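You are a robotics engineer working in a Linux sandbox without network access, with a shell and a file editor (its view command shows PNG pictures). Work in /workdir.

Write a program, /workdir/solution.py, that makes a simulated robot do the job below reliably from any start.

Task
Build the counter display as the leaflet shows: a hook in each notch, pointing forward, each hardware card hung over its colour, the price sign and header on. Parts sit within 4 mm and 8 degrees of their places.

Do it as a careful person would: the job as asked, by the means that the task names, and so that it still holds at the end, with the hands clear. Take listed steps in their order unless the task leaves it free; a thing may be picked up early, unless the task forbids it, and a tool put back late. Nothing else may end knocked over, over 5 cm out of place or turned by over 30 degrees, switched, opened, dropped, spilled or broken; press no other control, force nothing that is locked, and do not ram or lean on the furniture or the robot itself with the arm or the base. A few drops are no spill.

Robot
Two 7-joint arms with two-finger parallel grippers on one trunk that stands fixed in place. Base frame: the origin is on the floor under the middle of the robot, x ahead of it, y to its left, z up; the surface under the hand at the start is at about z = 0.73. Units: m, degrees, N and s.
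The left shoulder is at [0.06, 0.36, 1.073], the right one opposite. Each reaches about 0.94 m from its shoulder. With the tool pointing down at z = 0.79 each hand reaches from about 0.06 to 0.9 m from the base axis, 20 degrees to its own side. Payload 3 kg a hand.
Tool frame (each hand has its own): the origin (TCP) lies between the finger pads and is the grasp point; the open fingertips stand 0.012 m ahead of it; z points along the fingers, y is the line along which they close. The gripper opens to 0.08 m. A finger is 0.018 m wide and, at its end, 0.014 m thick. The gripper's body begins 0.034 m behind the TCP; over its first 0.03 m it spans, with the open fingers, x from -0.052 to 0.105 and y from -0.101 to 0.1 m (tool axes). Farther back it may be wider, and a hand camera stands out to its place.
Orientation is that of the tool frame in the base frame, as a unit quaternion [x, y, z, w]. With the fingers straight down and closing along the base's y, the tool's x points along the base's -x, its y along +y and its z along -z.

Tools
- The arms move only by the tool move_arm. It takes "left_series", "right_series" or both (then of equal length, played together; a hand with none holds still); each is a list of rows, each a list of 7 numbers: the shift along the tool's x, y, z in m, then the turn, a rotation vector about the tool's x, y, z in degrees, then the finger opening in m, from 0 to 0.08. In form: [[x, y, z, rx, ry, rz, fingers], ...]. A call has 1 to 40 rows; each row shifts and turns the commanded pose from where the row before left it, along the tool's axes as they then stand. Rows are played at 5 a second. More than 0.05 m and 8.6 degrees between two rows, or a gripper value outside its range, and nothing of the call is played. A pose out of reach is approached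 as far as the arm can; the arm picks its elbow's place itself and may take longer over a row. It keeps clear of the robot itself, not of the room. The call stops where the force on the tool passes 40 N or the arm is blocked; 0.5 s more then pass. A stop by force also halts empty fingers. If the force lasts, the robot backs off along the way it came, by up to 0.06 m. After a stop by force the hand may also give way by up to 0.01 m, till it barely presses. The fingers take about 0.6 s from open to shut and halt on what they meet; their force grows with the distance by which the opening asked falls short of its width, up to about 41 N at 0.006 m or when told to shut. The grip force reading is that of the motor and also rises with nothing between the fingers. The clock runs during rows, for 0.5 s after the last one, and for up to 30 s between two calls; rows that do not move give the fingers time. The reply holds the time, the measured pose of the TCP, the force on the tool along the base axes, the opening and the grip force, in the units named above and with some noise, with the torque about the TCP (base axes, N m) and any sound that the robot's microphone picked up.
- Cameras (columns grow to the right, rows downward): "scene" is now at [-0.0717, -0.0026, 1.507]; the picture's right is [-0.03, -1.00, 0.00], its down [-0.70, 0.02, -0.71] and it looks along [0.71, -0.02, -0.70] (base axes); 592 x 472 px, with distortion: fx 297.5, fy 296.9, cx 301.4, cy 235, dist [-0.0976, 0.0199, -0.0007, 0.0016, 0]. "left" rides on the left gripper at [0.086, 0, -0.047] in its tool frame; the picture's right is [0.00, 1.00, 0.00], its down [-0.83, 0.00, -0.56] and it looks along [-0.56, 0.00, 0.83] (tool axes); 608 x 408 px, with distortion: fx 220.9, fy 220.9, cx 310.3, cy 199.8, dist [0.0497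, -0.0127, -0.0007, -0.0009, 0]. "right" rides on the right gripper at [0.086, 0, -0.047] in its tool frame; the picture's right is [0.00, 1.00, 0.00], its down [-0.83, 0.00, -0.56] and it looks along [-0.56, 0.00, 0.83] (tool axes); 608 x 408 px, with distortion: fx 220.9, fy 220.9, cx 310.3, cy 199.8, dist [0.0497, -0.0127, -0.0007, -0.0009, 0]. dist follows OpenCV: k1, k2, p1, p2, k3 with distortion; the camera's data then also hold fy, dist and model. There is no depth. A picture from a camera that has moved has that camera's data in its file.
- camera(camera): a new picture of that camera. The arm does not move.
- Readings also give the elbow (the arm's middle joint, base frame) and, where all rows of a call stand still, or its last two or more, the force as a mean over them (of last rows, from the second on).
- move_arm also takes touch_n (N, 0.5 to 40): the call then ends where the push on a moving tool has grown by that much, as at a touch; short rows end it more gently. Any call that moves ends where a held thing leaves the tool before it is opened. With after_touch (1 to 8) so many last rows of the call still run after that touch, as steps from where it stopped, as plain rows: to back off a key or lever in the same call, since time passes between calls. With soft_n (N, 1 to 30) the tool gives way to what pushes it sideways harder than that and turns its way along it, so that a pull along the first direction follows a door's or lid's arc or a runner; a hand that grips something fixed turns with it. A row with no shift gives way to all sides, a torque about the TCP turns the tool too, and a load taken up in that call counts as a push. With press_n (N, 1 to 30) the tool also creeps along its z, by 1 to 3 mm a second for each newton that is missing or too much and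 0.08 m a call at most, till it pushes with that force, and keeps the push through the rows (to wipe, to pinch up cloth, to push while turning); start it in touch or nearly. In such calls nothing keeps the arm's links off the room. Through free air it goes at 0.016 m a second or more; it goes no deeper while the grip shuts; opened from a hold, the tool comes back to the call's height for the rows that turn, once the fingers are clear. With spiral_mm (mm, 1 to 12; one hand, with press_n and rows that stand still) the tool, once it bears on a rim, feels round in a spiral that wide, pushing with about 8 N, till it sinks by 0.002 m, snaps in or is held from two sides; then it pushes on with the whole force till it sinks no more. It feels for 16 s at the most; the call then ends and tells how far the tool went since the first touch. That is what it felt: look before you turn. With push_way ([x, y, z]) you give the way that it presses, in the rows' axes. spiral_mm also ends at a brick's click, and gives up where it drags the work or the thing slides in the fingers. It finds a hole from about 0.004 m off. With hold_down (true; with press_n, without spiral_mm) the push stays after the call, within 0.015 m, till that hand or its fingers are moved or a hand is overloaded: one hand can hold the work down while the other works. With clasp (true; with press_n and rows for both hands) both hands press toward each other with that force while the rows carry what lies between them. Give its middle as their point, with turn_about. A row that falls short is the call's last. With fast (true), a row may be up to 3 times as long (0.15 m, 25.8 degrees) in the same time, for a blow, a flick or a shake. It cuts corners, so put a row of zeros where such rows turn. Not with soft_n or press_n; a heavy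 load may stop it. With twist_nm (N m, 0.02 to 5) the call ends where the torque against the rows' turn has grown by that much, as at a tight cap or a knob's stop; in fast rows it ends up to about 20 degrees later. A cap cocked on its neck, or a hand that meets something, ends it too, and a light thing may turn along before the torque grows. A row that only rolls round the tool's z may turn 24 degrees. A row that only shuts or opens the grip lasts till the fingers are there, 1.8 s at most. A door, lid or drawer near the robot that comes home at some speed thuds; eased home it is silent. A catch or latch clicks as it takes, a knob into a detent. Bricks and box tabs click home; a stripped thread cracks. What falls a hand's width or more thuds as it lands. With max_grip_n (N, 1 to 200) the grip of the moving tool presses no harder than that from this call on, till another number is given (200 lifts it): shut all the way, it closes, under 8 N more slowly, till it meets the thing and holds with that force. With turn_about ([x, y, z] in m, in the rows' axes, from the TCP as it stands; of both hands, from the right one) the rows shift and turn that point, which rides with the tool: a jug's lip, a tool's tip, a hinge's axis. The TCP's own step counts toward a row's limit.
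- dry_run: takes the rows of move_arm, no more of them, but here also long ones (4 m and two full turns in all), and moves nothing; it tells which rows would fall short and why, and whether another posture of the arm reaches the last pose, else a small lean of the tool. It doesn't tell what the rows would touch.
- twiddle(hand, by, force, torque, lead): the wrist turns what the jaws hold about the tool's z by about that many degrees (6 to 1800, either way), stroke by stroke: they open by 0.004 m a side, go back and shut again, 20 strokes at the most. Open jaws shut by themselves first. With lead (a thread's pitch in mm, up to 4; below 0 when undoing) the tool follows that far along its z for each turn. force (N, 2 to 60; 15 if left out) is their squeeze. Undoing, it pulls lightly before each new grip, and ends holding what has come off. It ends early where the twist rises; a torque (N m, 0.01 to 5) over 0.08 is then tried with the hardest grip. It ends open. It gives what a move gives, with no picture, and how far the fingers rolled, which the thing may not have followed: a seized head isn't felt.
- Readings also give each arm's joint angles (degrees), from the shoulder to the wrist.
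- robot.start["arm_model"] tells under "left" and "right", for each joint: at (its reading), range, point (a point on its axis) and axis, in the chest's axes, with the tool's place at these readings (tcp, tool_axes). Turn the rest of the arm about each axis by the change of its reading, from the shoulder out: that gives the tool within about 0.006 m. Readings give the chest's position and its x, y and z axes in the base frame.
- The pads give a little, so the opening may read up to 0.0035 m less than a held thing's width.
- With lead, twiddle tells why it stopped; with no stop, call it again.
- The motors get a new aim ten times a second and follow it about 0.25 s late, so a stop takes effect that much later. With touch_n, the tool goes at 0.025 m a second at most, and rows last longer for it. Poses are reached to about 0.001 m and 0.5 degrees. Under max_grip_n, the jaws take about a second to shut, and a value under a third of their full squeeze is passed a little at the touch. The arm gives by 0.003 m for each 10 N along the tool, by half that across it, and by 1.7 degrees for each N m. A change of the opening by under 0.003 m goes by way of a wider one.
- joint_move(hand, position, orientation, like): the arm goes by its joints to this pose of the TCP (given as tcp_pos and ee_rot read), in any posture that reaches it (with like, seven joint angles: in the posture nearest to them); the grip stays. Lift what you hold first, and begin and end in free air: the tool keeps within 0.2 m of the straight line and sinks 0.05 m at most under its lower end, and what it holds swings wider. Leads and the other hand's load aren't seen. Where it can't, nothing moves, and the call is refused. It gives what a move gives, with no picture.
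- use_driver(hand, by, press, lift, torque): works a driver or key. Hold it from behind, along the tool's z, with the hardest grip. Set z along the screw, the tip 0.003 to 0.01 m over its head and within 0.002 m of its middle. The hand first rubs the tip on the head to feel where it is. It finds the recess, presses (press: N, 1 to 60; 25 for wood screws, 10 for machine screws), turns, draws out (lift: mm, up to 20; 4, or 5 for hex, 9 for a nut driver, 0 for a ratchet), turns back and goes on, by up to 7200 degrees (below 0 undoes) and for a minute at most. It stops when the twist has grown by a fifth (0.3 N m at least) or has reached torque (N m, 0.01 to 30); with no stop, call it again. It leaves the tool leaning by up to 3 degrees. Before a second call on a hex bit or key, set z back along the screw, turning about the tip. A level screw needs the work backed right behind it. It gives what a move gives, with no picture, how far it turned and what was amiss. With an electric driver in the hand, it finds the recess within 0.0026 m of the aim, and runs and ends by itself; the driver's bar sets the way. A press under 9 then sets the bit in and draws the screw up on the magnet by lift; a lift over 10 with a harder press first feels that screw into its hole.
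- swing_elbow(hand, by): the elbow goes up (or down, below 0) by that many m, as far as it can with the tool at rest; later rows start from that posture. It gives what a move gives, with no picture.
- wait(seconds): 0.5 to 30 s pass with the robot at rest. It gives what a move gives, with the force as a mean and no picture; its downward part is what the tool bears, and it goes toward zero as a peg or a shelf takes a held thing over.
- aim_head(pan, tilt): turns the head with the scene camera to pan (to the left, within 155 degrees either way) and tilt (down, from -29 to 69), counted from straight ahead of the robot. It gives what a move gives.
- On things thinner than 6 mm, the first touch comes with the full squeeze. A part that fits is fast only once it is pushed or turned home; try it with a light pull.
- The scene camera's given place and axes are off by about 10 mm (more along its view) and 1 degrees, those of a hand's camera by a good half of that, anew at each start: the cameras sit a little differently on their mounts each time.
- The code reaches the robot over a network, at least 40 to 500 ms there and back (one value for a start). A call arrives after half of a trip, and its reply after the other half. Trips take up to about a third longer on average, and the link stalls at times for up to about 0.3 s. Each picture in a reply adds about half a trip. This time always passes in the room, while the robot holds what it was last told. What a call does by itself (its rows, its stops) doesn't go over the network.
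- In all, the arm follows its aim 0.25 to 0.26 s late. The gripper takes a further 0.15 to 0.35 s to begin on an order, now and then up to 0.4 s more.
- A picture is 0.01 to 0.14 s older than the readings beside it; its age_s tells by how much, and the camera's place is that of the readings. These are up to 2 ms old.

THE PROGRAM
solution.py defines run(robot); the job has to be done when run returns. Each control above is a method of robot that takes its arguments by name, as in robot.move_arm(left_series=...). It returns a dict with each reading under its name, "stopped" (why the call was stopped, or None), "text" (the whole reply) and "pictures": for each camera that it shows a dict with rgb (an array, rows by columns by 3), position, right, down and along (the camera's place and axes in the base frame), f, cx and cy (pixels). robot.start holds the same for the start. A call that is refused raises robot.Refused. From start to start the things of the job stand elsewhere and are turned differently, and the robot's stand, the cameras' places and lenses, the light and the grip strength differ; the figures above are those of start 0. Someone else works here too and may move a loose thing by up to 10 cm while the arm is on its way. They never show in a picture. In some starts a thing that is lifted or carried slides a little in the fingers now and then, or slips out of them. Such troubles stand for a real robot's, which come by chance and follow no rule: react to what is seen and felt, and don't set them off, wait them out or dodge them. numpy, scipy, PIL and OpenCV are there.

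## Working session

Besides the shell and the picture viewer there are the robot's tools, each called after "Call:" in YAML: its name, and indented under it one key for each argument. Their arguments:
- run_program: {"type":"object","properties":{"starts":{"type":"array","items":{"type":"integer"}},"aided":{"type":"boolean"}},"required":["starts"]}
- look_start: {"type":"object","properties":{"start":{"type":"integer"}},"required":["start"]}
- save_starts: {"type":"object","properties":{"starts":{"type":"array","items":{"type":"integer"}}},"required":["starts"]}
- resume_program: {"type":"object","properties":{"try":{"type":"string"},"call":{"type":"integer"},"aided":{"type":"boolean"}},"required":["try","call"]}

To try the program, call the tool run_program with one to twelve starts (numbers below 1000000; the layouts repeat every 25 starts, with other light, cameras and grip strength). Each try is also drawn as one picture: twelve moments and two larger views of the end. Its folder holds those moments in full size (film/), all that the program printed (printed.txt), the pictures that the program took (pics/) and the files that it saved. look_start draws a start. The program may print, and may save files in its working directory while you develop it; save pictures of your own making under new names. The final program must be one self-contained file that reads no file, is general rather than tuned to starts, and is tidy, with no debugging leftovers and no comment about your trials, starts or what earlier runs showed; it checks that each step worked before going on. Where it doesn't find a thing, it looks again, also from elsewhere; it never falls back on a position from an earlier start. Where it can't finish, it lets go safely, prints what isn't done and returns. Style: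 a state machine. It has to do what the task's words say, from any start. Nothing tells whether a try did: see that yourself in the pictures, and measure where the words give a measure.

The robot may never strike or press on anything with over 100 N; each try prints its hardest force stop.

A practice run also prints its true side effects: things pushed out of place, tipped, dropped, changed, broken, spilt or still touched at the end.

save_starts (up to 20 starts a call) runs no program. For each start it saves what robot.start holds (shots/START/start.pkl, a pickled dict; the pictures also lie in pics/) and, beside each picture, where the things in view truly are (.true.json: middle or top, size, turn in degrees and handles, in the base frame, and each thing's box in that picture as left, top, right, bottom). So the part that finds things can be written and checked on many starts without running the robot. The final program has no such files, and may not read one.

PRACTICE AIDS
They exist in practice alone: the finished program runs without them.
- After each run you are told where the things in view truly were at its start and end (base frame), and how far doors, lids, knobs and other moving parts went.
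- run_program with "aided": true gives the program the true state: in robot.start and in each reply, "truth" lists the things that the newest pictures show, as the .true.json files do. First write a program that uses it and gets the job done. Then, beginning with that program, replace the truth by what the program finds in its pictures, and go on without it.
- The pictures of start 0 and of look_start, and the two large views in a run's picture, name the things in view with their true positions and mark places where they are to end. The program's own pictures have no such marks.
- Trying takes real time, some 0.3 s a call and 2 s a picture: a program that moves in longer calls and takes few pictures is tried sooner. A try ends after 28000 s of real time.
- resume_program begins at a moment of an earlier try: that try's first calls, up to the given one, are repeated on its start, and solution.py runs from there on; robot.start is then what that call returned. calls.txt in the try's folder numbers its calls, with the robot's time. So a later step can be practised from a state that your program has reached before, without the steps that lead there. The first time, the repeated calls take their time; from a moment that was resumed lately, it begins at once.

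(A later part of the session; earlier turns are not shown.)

View /workdir/v/a.png

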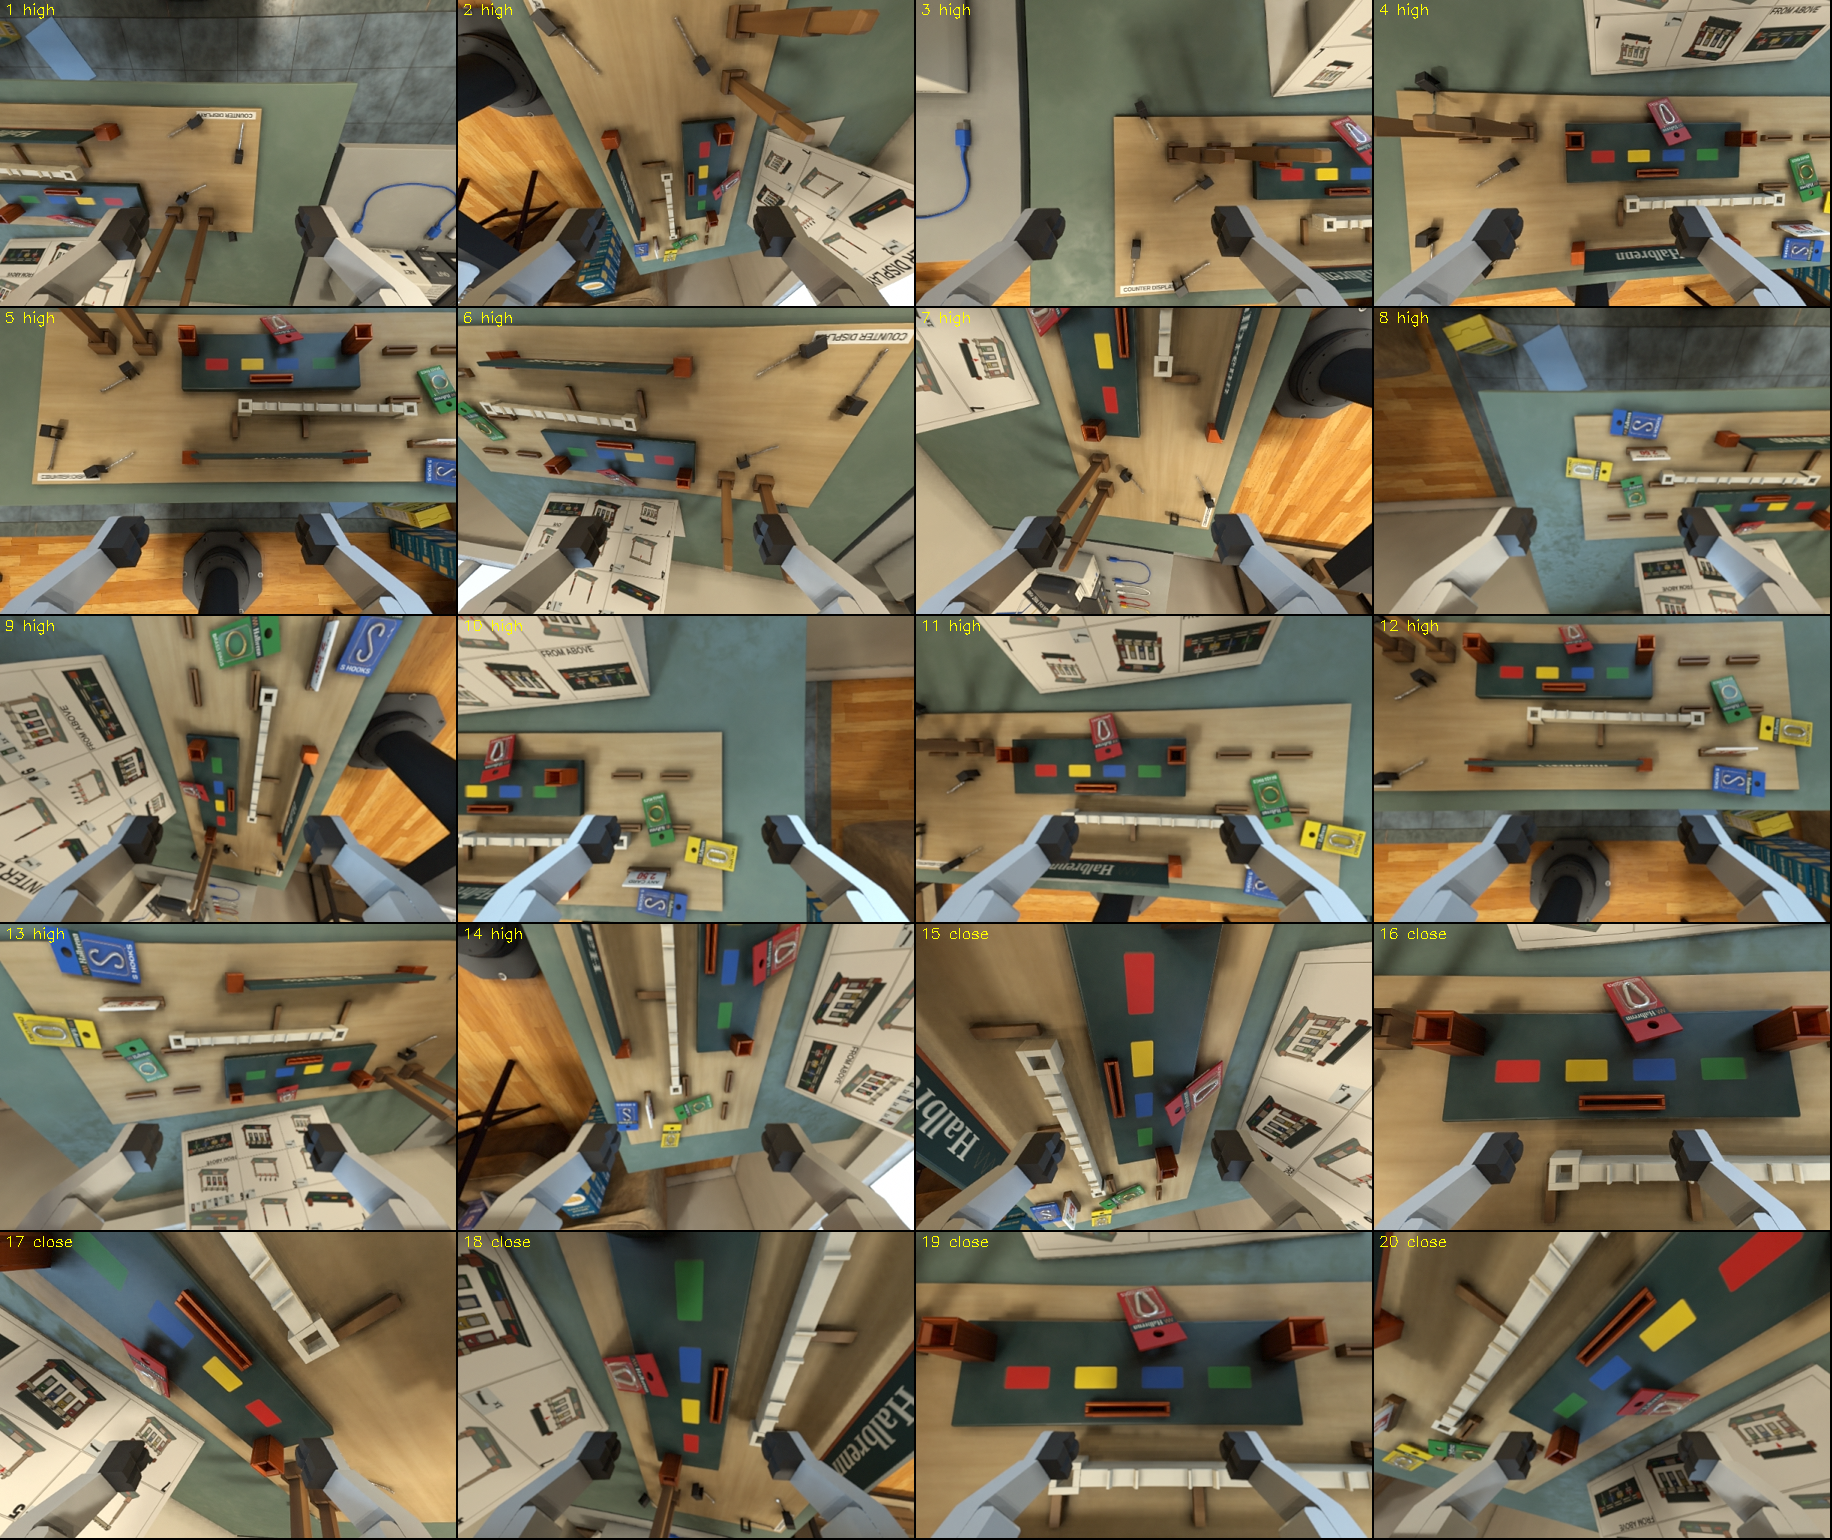

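Call:
run_program:
  starts: [28,29,30,31,33,35,36,38,41,44,46,48]
  aided: true

```text
start 28: the program ran to its end; ended at 84 s after 49 calls; force stops 0; side effects: none; picture: runs/009_start28/film.png
truly, at the start (base frame, m): display post middle [0.825, 0.21, 0.835], turned -90.0 degrees; display post middle [0.825, 0.29, 0.835], turned -90.0 degrees; display crossbar middle [0.665, -0.03, 0.76], turned -90.0 degrees; display hook middle [0.766, 0.297, 0.752], turned -172.0 degrees; display hook middle [0.664, 0.479, 0.742], turned -83.0 degrees; display hook middle [0.887, 0.476, 0.742], turned 80.0 degrees; display hook middle [0.515, 0.172, 0.738], turned -39.0 degrees; red hardware card middle [0.55, -0.371, 0.746], turned 118.0 degrees; yellow hardware card middle [0.867, -0.276, 0.747], turned 21.0 degrees; blue hardware card middle [0.665, -0.33, 0.747], turned -177.0 degrees; green hardware card middle [0.892, -0.424, 0.747], turned 155.0 degrees; price sign middle [0.625, -0.33, 0.761], turned -90.0 degrees; header sign middle [0.6, -0.03, 0.773], turned -90.0 degrees; counter display board middle [0.725, -0.03, 0.746], turned -90.0 degrees; display plinth middle [0.787, -0.03, 0.766], turned -90.0 degrees
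truly, at the end (base frame, m): display post middle [0.825, 0.21, 0.835], turned -90.0 degrees; display post middle [0.825, 0.29, 0.835], turned -90.0 degrees; display crossbar middle [0.665, -0.03, 0.76], turned -90.0 degrees; display hook middle [0.766, 0.297, 0.752], turned -172.0 degrees; display hook middle [0.664, 0.479, 0.742], turned -83.0 degrees; display hook middle [0.887, 0.476, 0.742], turned 80.0 degrees; display hook middle [0.515, 0.172, 0.738], turned -39.0 degrees; red hardware card middle [0.55, -0.371, 0.746], turned 118.0 degrees; yellow hardware card middle [0.867, -0.276, 0.747], turned 21.0 degrees; blue hardware card middle [0.665, -0.33, 0.747], turned -177.0 degrees; green hardware card middle [0.892, -0.424, 0.747], turned 155.0 degrees; price sign middle [0.625, -0.33, 0.761], turned -90.0 degrees; header sign middle [0.6, -0.03, 0.773], turned -90.0 degrees
21 83.4

start 29: the program ran to its end; ended at 78 s after 49 calls; force stops 0; side effects: none; picture: runs/009_start29/film.png
truly, at the start (base frame, m): display post middle [0.825, 0.21, 0.835], turned -90.0 degrees; display post middle [0.825, 0.29, 0.835], turned -90.0 degrees; display crossbar middle [0.669, -0.142, 0.758], turned -88.0 degrees; display hook middle [0.728, 0.237, 0.752], turned 28.0 degrees; display hook middle [0.561, 0.203, 0.752], turned -25.0 degrees; display hook middle [0.934, 0.297, 0.742], turned 139.0 degrees; display hook middle [0.735, 0.174, 0.752], turned 86.0 degrees; red hardware card middle [0.859, -0.247, 0.747], turned 35.0 degrees; yellow hardware card middle [0.79, -0.33, 0.75], turned 30.0 degrees; blue hardware card middle [0.81, -0.48, 0.744], turned 40.0 degrees; green hardware card middle [0.542, -0.327, 0.744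], turned 80.0 degrees; price sign middle [0.625, -0.33, 0.761], turned -90.0 degrees; header sign middle [0.599, -0.062, 0.773], turned 89.0 degrees; counter display board middle [0.725, -0.03, 0.746], turned -90.0 degrees; display plinth middle [0.787, -0.03, 0.766], turned -90.0 degrees
truly, at the end (base frame, m): display post middle [0.825, 0.21, 0.835], turned -90.0 degrees; display post middle [0.825, 0.29, 0.835], turned -90.0 degrees; display crossbar middle [0.669, -0.142, 0.758], turned -88.0 degrees; display hook middle [0.728, 0.237, 0.752], turned 28.0 degrees; display hook middle [0.561, 0.203, 0.752], turned -25.0 degrees; display hook middle [0.934, 0.297, 0.742], turned 139.0 degrees; display hook middle [0.735, 0.174, 0.752], turned 86.0 degrees; red hardware card middle [0.859, -0.247, 0.747], turned 35.0 degrees; yellow hardware card middle [0.79, -0.33, 0.75], turned 30.0 degrees; blue hardware card middle [0.81, -0.48, 0.744], turned 40.0 degrees; green hardware card middle [0.542, -0.327, 0.744], turned 80.0 degrees; price sign middle [0.625, -0.33, 0.761], turned -90.0 degrees; header sign middle [0.599, -0.062, 0.773], turned 89.0 degrees
21 78.4

start 30: the program ran to its end; ended at 80 s after 49 calls; force stops 0; side effects: none; picture: runs/009_start30/film.png
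truly, at the start (base frame, m): display post middle [0.825, 0.21, 0.835], turned -90.0 degrees; display post middle [0.825, 0.29, 0.835], turned -90.0 degrees; display crossbar middle [0.665, -0.03, 0.76], turned -90.0 degrees; display hook middle [0.529, 0.207, 0.738], turned -113.0 degrees; display hook middle [0.63, 0.349, 0.752], turned -99.0 degrees; display hook middle [0.793, 0.405, 0.752], turned 84.0 degrees; display hook middle [0.887, 0.283, 0.76], turned -36.0 degrees; red hardware card middle [0.823, -0.222, 0.772], turned -10.0 degrees; yellow hardware card middle [0.541, -0.244, 0.743], turned 13.0 degrees; blue hardware card middle [0.709, -0.189, 0.747], turned 0.0 degrees; green hardware card middle [0.909, -0.372, 0.743], turned -14.0 degrees; price sign middle [0.625, -0.33, 0.761], turned -90.0 degrees; header sign middle [0.626, 0.088, 0.773], turned -91.0 degrees; counter display board middle [0.725, -0.03, 0.746], turned -90.0 degrees; display plinth middle [0.787, -0.03, 0.766], turned -90.0 degrees
truly, at the end (base frame, m): display post middle [0.825, 0.21, 0.835], turned -90.0 degrees; display post middle [0.825, 0.29, 0.835], turned -90.0 degrees; display crossbar middle [0.665, -0.03, 0.76], turned -90.0 degrees; display hook middle [0.529, 0.207, 0.738], turned -113.0 degrees; display hook middle [0.63, 0.349, 0.752], turned -99.0 degrees; display hook middle [0.793, 0.405, 0.752], turned 84.0 degrees; display hook middle [0.887, 0.283, 0.76], turned -36.0 degrees; red hardware card middle [0.823, -0.222, 0.772], turned -10.0 degrees; yellow hardware card middle [0.541, -0.244, 0.743], turned 13.0 degrees; blue hardware card middle [0.709, -0.189, 0.747], turned 0.0 degrees; green hardware card middle [0.909, -0.372, 0.743], turned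 -14.0 degrees; price sign middle [0.625, -0.33, 0.761], turned -90.0 degrees; header sign middle [0.626, 0.088, 0.773], turned -91.0 degrees
21 80.2

start 31: the program ran to its end; ended at 80 s after 49 calls; force stops 0; side effects: none; picture: runs/009_start31/film.png
truly, at the start (base frame, m): display post middle [0.825, 0.11, 0.835], turned -90.0 degrees; display post middle [0.825, 0.19, 0.835], turned -90.0 degrees; display crossbar middle [0.665, -0.13, 0.76], turned -90.0 degrees; display hook middle [0.838, 0.249, 0.752], turned 139.0 degrees; display hook middle [0.632, 0.299, 0.752], turned 161.0 degrees; display hook middle [0.863, 0.136, 0.752], turned 174.0 degrees; display hook middle [0.618, 0.4, 0.742], turned 159.0 degrees; red hardware card middle [0.645, -0.361, 0.747], turned -84.0 degrees; yellow hardware card middle [0.769, -0.371, 0.747], turned -27.0 degrees; blue hardware card middle [0.69, -0.509, 0.75], turned 86.0 degrees; green hardware card middle [0.907, -0.47, 0.743], turned -2.0 degrees; price sign middle [0.625, -0.43, 0.761], turned -90.0 degrees; header sign middle [0.6, -0.13, 0.773], turned -90.0 degrees; counter display board middle [0.725, -0.13, 0.746], turned -90.0 degrees; display plinth middle [0.787, -0.13, 0.766], turned -90.0 degrees
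truly, at the end (base frame, m): display post middle [0.825, 0.11, 0.835], turned -90.0 degrees; display post middle [0.825, 0.19, 0.835], turned -90.0 degrees; display crossbar middle [0.665, -0.13, 0.76], turned -90.0 degrees; display hook middle [0.838, 0.249, 0.752], turned 139.0 degrees; display hook middle [0.632, 0.299, 0.752], turned 161.0 degrees; display hook middle [0.863, 0.136, 0.752], turned 174.0 degrees; display hook middle [0.618, 0.4, 0.742], turned 159.0 degrees; red hardware card middle [0.645, -0.361, 0.747], turned -84.0 degrees; yellow hardware card middle [0.769, -0.371, 0.747], turned -27.0 degrees; blue hardware card middle [0.69, -0.509, 0.75], turned 86.0 degrees; green hardware card middle [0.907, -0.47, 0.743], turned -2.0 degrees; price sign middle [0.625, -0.43, 0.761], turned -90.0 degrees; header sign middle [0.6, -0.13, 0.773], turned -90.0 degrees
21 79.7

start 33: the program ran to its end; ended at 79 s after 49 calls; force stops 0; side effects: none; picture: runs/009_start33/film.png
truly, at the start (base frame, m): display post middle [0.825, 0.21, 0.835], turned -90.0 degrees; display post middle [0.825, 0.29, 0.835], turned -90.0 degrees; display crossbar middle [0.647, -0.028, 0.76], turned -93.0 degrees; display hook middle [0.675, 0.202, 0.752], turned 71.0 degrees; display hook middle [0.758, 0.29, 0.752], turned 8.0 degrees; display hook middle [0.598, 0.37, 0.752], turned -105.0 degrees; display hook middle [0.783, 0.453, 0.742], turned -83.0 degrees; red hardware card middle [0.904, -0.287, 0.745], turned 127.0 degrees; yellow hardware card middle [0.886, -0.178, 0.747], turned -9.0 degrees; blue hardware card middle [0.895, -0.362, 0.747], turned 134.0 degrees; green hardware card middle [0.548, -0.22, 0.745],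 turned 91.0 degrees; price sign middle [0.625, -0.33, 0.761], turned -90.0 degrees; header sign middle [0.589, -0.006, 0.773], turned -89.0 degrees; counter display board middle [0.725, -0.03, 0.746], turned -90.0 degrees; display plinth middle [0.787, -0.03, 0.766], turned -90.0 degrees
truly, at the end (base frame, m): display post middle [0.825, 0.21, 0.835], turned -90.0 degrees; display post middle [0.825, 0.29, 0.835], turned -90.0 degrees; display crossbar middle [0.647, -0.028, 0.76], turned -93.0 degrees; display hook middle [0.675, 0.202, 0.752], turned 71.0 degrees; display hook middle [0.758, 0.29, 0.752], turned 8.0 degrees; display hook middle [0.598, 0.37, 0.752], turned -105.0 degrees; display hook middle [0.783, 0.453, 0.742], turned -83.0 degrees; red hardware card middle [0.904, -0.287, 0.745], turned 127.0 degrees; yellow hardware card middle [0.886, -0.178, 0.747], turned -9.0 degrees; blue hardware card middle [0.895, -0.362, 0.747], turned 134.0 degrees; green hardware card middle [0.548, -0.22, 0.745], turned 91.0 degrees; price sign middle [0.625, -0.33, 0.761], turned -90.0 degrees; header sign middle [0.589, -0.006, 0.773], turned -89.0 degrees
21 78.8

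start 35: the program ran to its end; ended at 78 s after 49 calls; force stops 0; side effects: none; picture: runs/009_start35/film.png
truly, at the start (base frame, m): display post middle [0.825, 0.21, 0.835], turned -90.0 degrees; display post middle [0.825, 0.29, 0.835], turned -90.0 degrees; display crossbar middle [0.665, -0.03, 0.76], turned -90.0 degrees; display hook middle [0.666, 0.464, 0.742], turned 151.0 degrees; display hook middle [0.815, 0.34, 0.752], turned -105.0 degrees; display hook middle [0.637, 0.279, 0.752], turned -15.0 degrees; display hook middle [0.568, 0.265, 0.752], turned 151.0 degrees; red hardware card middle [0.646, -0.408, 0.747], turned 115.0 degrees; yellow hardware card middle [0.879, -0.166, 0.747], turned -176.0 degrees; blue hardware card middle [0.766, -0.36, 0.747], turned 171.0 degrees; green hardware card middle [0.568, -0.221, 0.747], turned -164.0 degrees; price sign middle [0.625, -0.33, 0.761], turned -90.0 degrees; header sign middle [0.606, -0.001, 0.773], turned -95.0 degrees; counter display board middle [0.725, -0.03, 0.746], turned -90.0 degrees; display plinth middle [0.787, -0.03, 0.766], turned -90.0 degrees
truly, at the end (base frame, m): display post middle [0.825, 0.21, 0.835], turned -90.0 degrees; display post middle [0.825, 0.29, 0.835], turned -90.0 degrees; display crossbar middle [0.665, -0.03, 0.76], turned -90.0 degrees; display hook middle [0.666, 0.464, 0.742], turned 151.0 degrees; display hook middle [0.815, 0.34, 0.752], turned -105.0 degrees; display hook middle [0.637, 0.279, 0.752], turned -15.0 degrees; display hook middle [0.568, 0.265, 0.752], turned 151.0 degrees; red hardware card middle [0.646, -0.408, 0.747], turned 115.0 degrees; yellow hardware card middle [0.879, -0.166, 0.747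], turned -176.0 degrees; blue hardware card middle [0.766, -0.36, 0.747], turned 171.0 degrees; green hardware card middle [0.568, -0.221, 0.747], turned -164.0 degrees; price sign middle [0.625, -0.33, 0.761], turned -90.0 degrees; header sign middle [0.606, -0.001, 0.773], turned -95.0 degrees
21 78.4

start 36: the program ran to its end; ended at 76 s after 49 calls; force stops 0; side effects: none; picture: runs/009_start36/film.png
truly, at the start (base frame, m): display post middle [0.825, 0.21, 0.835], turned -90.0 degrees; display post middle [0.825, 0.29, 0.835], turned -90.0 degrees; display crossbar middle [0.665, -0.03, 0.76], turned -90.0 degrees; display hook middle [0.538, 0.174, 0.738], turned -96.0 degrees; display hook middle [0.927, 0.272, 0.742], turned -179.0 degrees; display hook middle [0.716, 0.33, 0.752], turned 92.0 degrees; display hook middle [0.651, 0.414, 0.752], turned -109.0 degrees; red hardware card middle [0.639, -0.4, 0.747], turned -79.0 degrees; yellow hardware card middle [0.919, -0.296, 0.74], turned -56.0 degrees; blue hardware card middle [0.761, -0.391, 0.747], turned 172.0 degrees; green hardware card middle [0.59, -0.214, 0.747], turned -180.0 degrees; price sign middle [0.625, -0.33, 0.761], turned -90.0 degrees; header sign middle [0.619, 0.112, 0.773], turned 86.0 degrees; counter display board middle [0.725, -0.03, 0.746], turned -90.0 degrees; display plinth middle [0.787, -0.03, 0.766], turned -90.0 degrees
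truly, at the end (base frame, m): display post middle [0.825, 0.21, 0.835], turned -90.0 degrees; display post middle [0.825, 0.29, 0.835], turned -90.0 degrees; display crossbar middle [0.665, -0.03, 0.76], turned -90.0 degrees; display hook middle [0.538, 0.174, 0.738], turned -96.0 degrees; display hook middle [0.927, 0.272, 0.742], turned -179.0 degrees; display hook middle [0.716, 0.33, 0.752], turned 92.0 degrees; display hook middle [0.651, 0.414, 0.752], turned -109.0 degrees; red hardware card middle [0.639, -0.4, 0.747], turned -79.0 degrees; yellow hardware card middle [0.919, -0.296, 0.74], turned -56.0 degrees; blue hardware card middle [0.761, -0.391, 0.747], turned 172.0 degrees; green hardware card middle [0.59, -0.214, 0.747], turned -180.0 degrees; price sign middle [0.625, -0.33, 0.761], turned -90.0 degrees; header sign middle [0.619, 0.112, 0.773], turned 86.0 degrees
21 76.5

start 38: the program ran to its end; ended at 77 s after 49 calls; force stops 0; side effects: none; picture: runs/009_start38/film.png
truly, at the start (base frame, m): display post middle [0.825, 0.21, 0.835], turned -90.0 degrees; display post middle [0.825, 0.29, 0.835], turned -90.0 degrees; display crossbar middle [0.665, -0.03, 0.76], turned -90.0 degrees; display hook middle [0.659, 0.438, 0.738], turned 163.0 degrees; display hook middle [0.775, 0.261, 0.752], turned -2.0 degrees; display hook middle [0.718, 0.181, 0.752], turned 70.0 degrees; display hook middle [0.835, 0.341, 0.752], turned 86.0 degrees; red hardware card middle [0.586, -0.304, 0.786], turned -42.0 degrees; yellow hardware card middle [0.92, -0.321, 0.737], turned 179.0 degrees; blue hardware card middle [0.858, -0.309, 0.747], turned -15.0 degrees; green hardware card middle [0.595, -0.242, 0.747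], turned -173.0 degrees; price sign middle [0.625, -0.33, 0.761], turned -90.0 degrees; header sign middle [0.6, -0.03, 0.773], turned -90.0 degrees; counter display board middle [0.725, -0.03, 0.746], turned -90.0 degrees; display plinth middle [0.787, -0.03, 0.766], turned -90.0 degrees
truly, at the end (base frame, m): display post middle [0.825, 0.21, 0.835], turned -90.0 degrees; display post middle [0.825, 0.29, 0.835], turned -90.0 degrees; display crossbar middle [0.665, -0.03, 0.76], turned -90.0 degrees; display hook middle [0.659, 0.438, 0.738], turned 163.0 degrees; display hook middle [0.775, 0.261, 0.752], turned -2.0 degrees; display hook middle [0.718, 0.181, 0.752], turned 70.0 degrees; display hook middle [0.835, 0.341, 0.752], turned 86.0 degrees; red hardware card middle [0.586, -0.304, 0.786], turned -42.0 degrees; yellow hardware card middle [0.92, -0.321, 0.737], turned 179.0 degrees; blue hardware card middle [0.858, -0.309, 0.747], turned -15.0 degrees; green hardware card middle [0.595, -0.242, 0.747], turned -173.0 degrees; price sign middle [0.625, -0.33, 0.761], turned -90.0 degrees; header sign middle [0.6, -0.03, 0.773], turned -90.0 degrees
21 77.0

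start 41: the program ran to its end; ended at 84 s after 49 calls; force stops 0; side effects: none; picture: runs/009_start41/film.png
truly, at the start (base frame, m): display post middle [0.825, 0.16, 0.835], turned -90.0 degrees; display post middle [0.825, 0.24, 0.835], turned -90.0 degrees; display crossbar middle [0.665, -0.08, 0.76], turned -90.0 degrees; display hook middle [0.803, 0.193, 0.752], turned 85.0 degrees; display hook middle [0.722, 0.341, 0.752], turned 88.0 degrees; display hook middle [0.63, 0.17, 0.752], turned -177.0 degrees; display hook middle [0.608, 0.268, 0.752], turned 124.0 degrees; red hardware card middle [0.898, -0.198, 0.746], turned -64.0 degrees; yellow hardware card middle [0.854, -0.478, 0.747], turned 162.0 degrees; blue hardware card middle [0.641, -0.475, 0.747], turned 91.0 degrees; green hardware card middle [0.884, -0.257, 0.747], turned -62.0 degrees; price sign middle [0.625, -0.38, 0.761], turned -90.0 degrees; header sign middle [0.6, -0.08, 0.773], turned -90.0 degrees; counter display board middle [0.725, -0.08, 0.746], turned -90.0 degrees
truly, at the end (base frame, m): display post middle [0.825, 0.16, 0.835], turned -90.0 degrees; display post middle [0.825, 0.24, 0.835], turned -90.0 degrees; display crossbar middle [0.665, -0.08, 0.76], turned -90.0 degrees; display hook middle [0.803, 0.193, 0.752], turned 85.0 degrees; display hook middle [0.722, 0.341, 0.752], turned 88.0 degrees; display hook middle [0.63, 0.17, 0.752], turned -177.0 degrees; display hook middle [0.608, 0.268, 0.752], turned 124.0 degrees; red hardware card middle [0.898, -0.198, 0.746], turned -64.0 degrees; yellow hardware card middle [0.854, -0.478, 0.747], turned 162.0 degrees; blue hardware card middle [0.641, -0.475, 0.747], turned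 91.0 degrees; green hardware card middle [0.884, -0.257, 0.747], turned -62.0 degrees; price sign middle [0.625, -0.38, 0.761], turned -90.0 degrees; header sign middle [0.6, -0.08, 0.773], turned -90.0 degrees
21 84.1

start 44: the program ran to its end; ended at 96 s after 49 calls; force stops 0; side effects: none; picture: runs/009_start44/film.png
truly, at the start (base frame, m): display post middle [0.825, 0.11, 0.835], turned -90.0 degrees; display post middle [0.825, 0.19, 0.835], turned -90.0 degrees; display crossbar middle [0.703, -0.16, 0.756], turned -89.0 degrees; display hook middle [0.593, 0.14, 0.752], turned -75.0 degrees; display hook middle [0.927, 0.208, 0.746], turned 94.0 degrees; display hook middle [0.745, 0.119, 0.752], turned -7.0 degrees; display hook middle [0.75, 0.265, 0.752], turned 5.0 degrees; red hardware card middle [0.6, -0.341, 0.747], turned 106.0 degrees; yellow hardware card middle [0.592, -0.476, 0.747], turned -143.0 degrees; blue hardware card middle [0.536, -0.362, 0.743], turned -162.0 degrees; green hardware card middle [0.738, -0.549, 0.747], turned -107.0 degrees; price sign middle [0.625, -0.43, 0.761], turned -90.0 degrees; header sign middle [0.6, -0.13, 0.773], turned -90.0 degrees; counter display board middle [0.725, -0.13, 0.746], turned -90.0 degrees; display plinth middle [0.787, -0.13, 0.766], turned -90.0 degrees
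truly, at the end (base frame, m): display post middle [0.825, 0.11, 0.835], turned -90.0 degrees; display post middle [0.825, 0.19, 0.835], turned -90.0 degrees; display crossbar middle [0.703, -0.16, 0.756], turned -89.0 degrees; display hook middle [0.593, 0.14, 0.752], turned -75.0 degrees; display hook middle [0.927, 0.208, 0.746], turned 94.0 degrees; display hook middle [0.745, 0.119, 0.752], turned -7.0 degrees; display hook middle [0.75, 0.265, 0.752], turned 5.0 degrees; red hardware card middle [0.6, -0.341, 0.747], turned 106.0 degrees; yellow hardware card middle [0.592, -0.476, 0.747], turned -143.0 degrees; blue hardware card middle [0.536, -0.362, 0.743], turned -162.0 degrees; green hardware card middle [0.738, -0.549, 0.747], turned -107.0 degrees; price sign middle [0.625, -0.43, 0.761], turned -90.0 degrees; header sign middle [0.6, -0.13, 0.773], turned -90.0 degrees
21 95.5

start 46: the program ran to its end; ended at 100 s after 49 calls; force stops 0; side effects: none; picture: runs/009_start46/film.png
truly, at the start (base frame, m): display post middle [0.825, 0.11, 0.835], turned -90.0 degrees; display post middle [0.825, 0.19, 0.835], turned -90.0 degrees; display crossbar middle [0.659, 0.012, 0.758], turned 86.0 degrees; display hook middle [0.628, 0.382, 0.742], turned 164.0 degrees; display hook middle [0.708, 0.249, 0.752], turned 59.0 degrees; display hook middle [0.801, 0.241, 0.752], turned 64.0 degrees; display hook middle [0.599, 0.165, 0.752], turned 167.0 degrees; red hardware card middle [0.878, -0.111, 0.747], turned -167.0 degrees; yellow hardware card middle [0.564, -0.331, 0.747], turned 76.0 degrees; blue hardware card middle [0.761, -0.364, 0.747], turned -24.0 degrees; green hardware card middle [0.674, -0.554, 0.747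], turned 104.0 degrees; price sign middle [0.625, -0.43, 0.761], turned -90.0 degrees; header sign middle [0.6, -0.13, 0.773], turned -90.0 degrees; counter display board middle [0.725, -0.13, 0.746], turned -90.0 degrees; display plinth middle [0.787, -0.13, 0.766], turned -90.0 degrees
truly, at the end (base frame, m): display post middle [0.825, 0.11, 0.835], turned -90.0 degrees; display post middle [0.825, 0.19, 0.835], turned -90.0 degrees; display crossbar middle [0.659, 0.012, 0.758], turned 86.0 degrees; display hook middle [0.628, 0.382, 0.742], turned 164.0 degrees; display hook middle [0.708, 0.249, 0.752], turned 59.0 degrees; display hook middle [0.801, 0.241, 0.752], turned 64.0 degrees; display hook middle [0.599, 0.165, 0.752], turned 167.0 degrees; red hardware card middle [0.878, -0.111, 0.747], turned -167.0 degrees; yellow hardware card middle [0.564, -0.331, 0.747], turned 76.0 degrees; blue hardware card middle [0.761, -0.364, 0.747], turned -24.0 degrees; green hardware card middle [0.674, -0.554, 0.747], turned 104.0 degrees; price sign middle [0.625, -0.43, 0.761], turned -90.0 degrees; header sign middle [0.6, -0.13, 0.773], turned -90.0 degrees
21 100.2

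start 48: the program ran to its end; ended at 78 s after 49 calls; force stops 0; side effects: none; picture: runs/009_start48/film.png
truly, at the start (base frame, m): display post middle [0.825, 0.16, 0.835], turned -90.0 degrees; display post middle [0.825, 0.24, 0.835], turned -90.0 degrees; display crossbar middle [0.886, -0.093, 0.752], turned -90.0 degrees; display hook middle [0.833, 0.297, 0.752], turned 86.0 degrees; display hook middle [0.602, 0.169, 0.752], turned 148.0 degrees; display hook middle [0.685, 0.13, 0.752], turned 76.0 degrees; display hook middle [0.651, 0.319, 0.752], turned -42.0 degrees; red hardware card middle [0.867, -0.356, 0.747], turned -163.0 degrees; yellow hardware card middle [0.849, -0.475, 0.747], turned -26.0 degrees; blue hardware card middle [0.675, -0.173, 0.748], turned -107.0 degrees; green hardware card middle [0.758, -0.465, 0.747], turned 28.0 degrees; price sign middle [0.625, -0.38, 0.761], turned -90.0 degrees; header sign middle [0.6, -0.08, 0.773], turned -90.0 degrees; counter display board middle [0.725, -0.08, 0.746], turned -90.0 degrees; display plinth middle [0.787, -0.08, 0.766], turned -90.0 degrees
truly, at the end (base frame, m): display post middle [0.825, 0.16, 0.835], turned -90.0 degrees; display post middle [0.825, 0.24, 0.835], turned -90.0 degrees; display crossbar middle [0.886, -0.093, 0.752], turned -90.0 degrees; display hook middle [0.833, 0.297, 0.752], turned 86.0 degrees; display hook middle [0.602, 0.169, 0.752], turned 148.0 degrees; display hook middle [0.685, 0.13, 0.752], turned 76.0 degrees; display hook middle [0.651, 0.319, 0.752], turned -42.0 degrees; red hardware card middle [0.867, -0.356, 0.747], turned -163.0 degrees; yellow hardware card middle [0.849, -0.475, 0.747], turned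 -26.0 degrees; blue hardware card middle [0.675, -0.173, 0.748], turned -107.0 degrees; green hardware card middle [0.758, -0.465, 0.747], turned 28.0 degrees; price sign middle [0.625, -0.38, 0.761], turned -90.0 degrees; header sign middle [0.6, -0.08, 0.773], turned -90.0 degrees
21 78.3
```

```bash
cd /workdir && ls runs && ls runs/009_start28 && df -h . | tail -1 && du -sh runs
```

```text
002_start1
004_start3
005_start1
005_start3
006_start1
006_start12
007_start1
007_start12
008_start25
008_start26
008_start27
009_start28
009_start29
009_start30
009_start31
009_start33
009_start35
009_start36
009_start38
009_start41
009_start44
009_start46
009_start48
calls.txt
film
film.png
log.pkl
pics
printed.txt
solution.py
/dev/vda        252G  2.2G   79G   3% /
640M	runs
```

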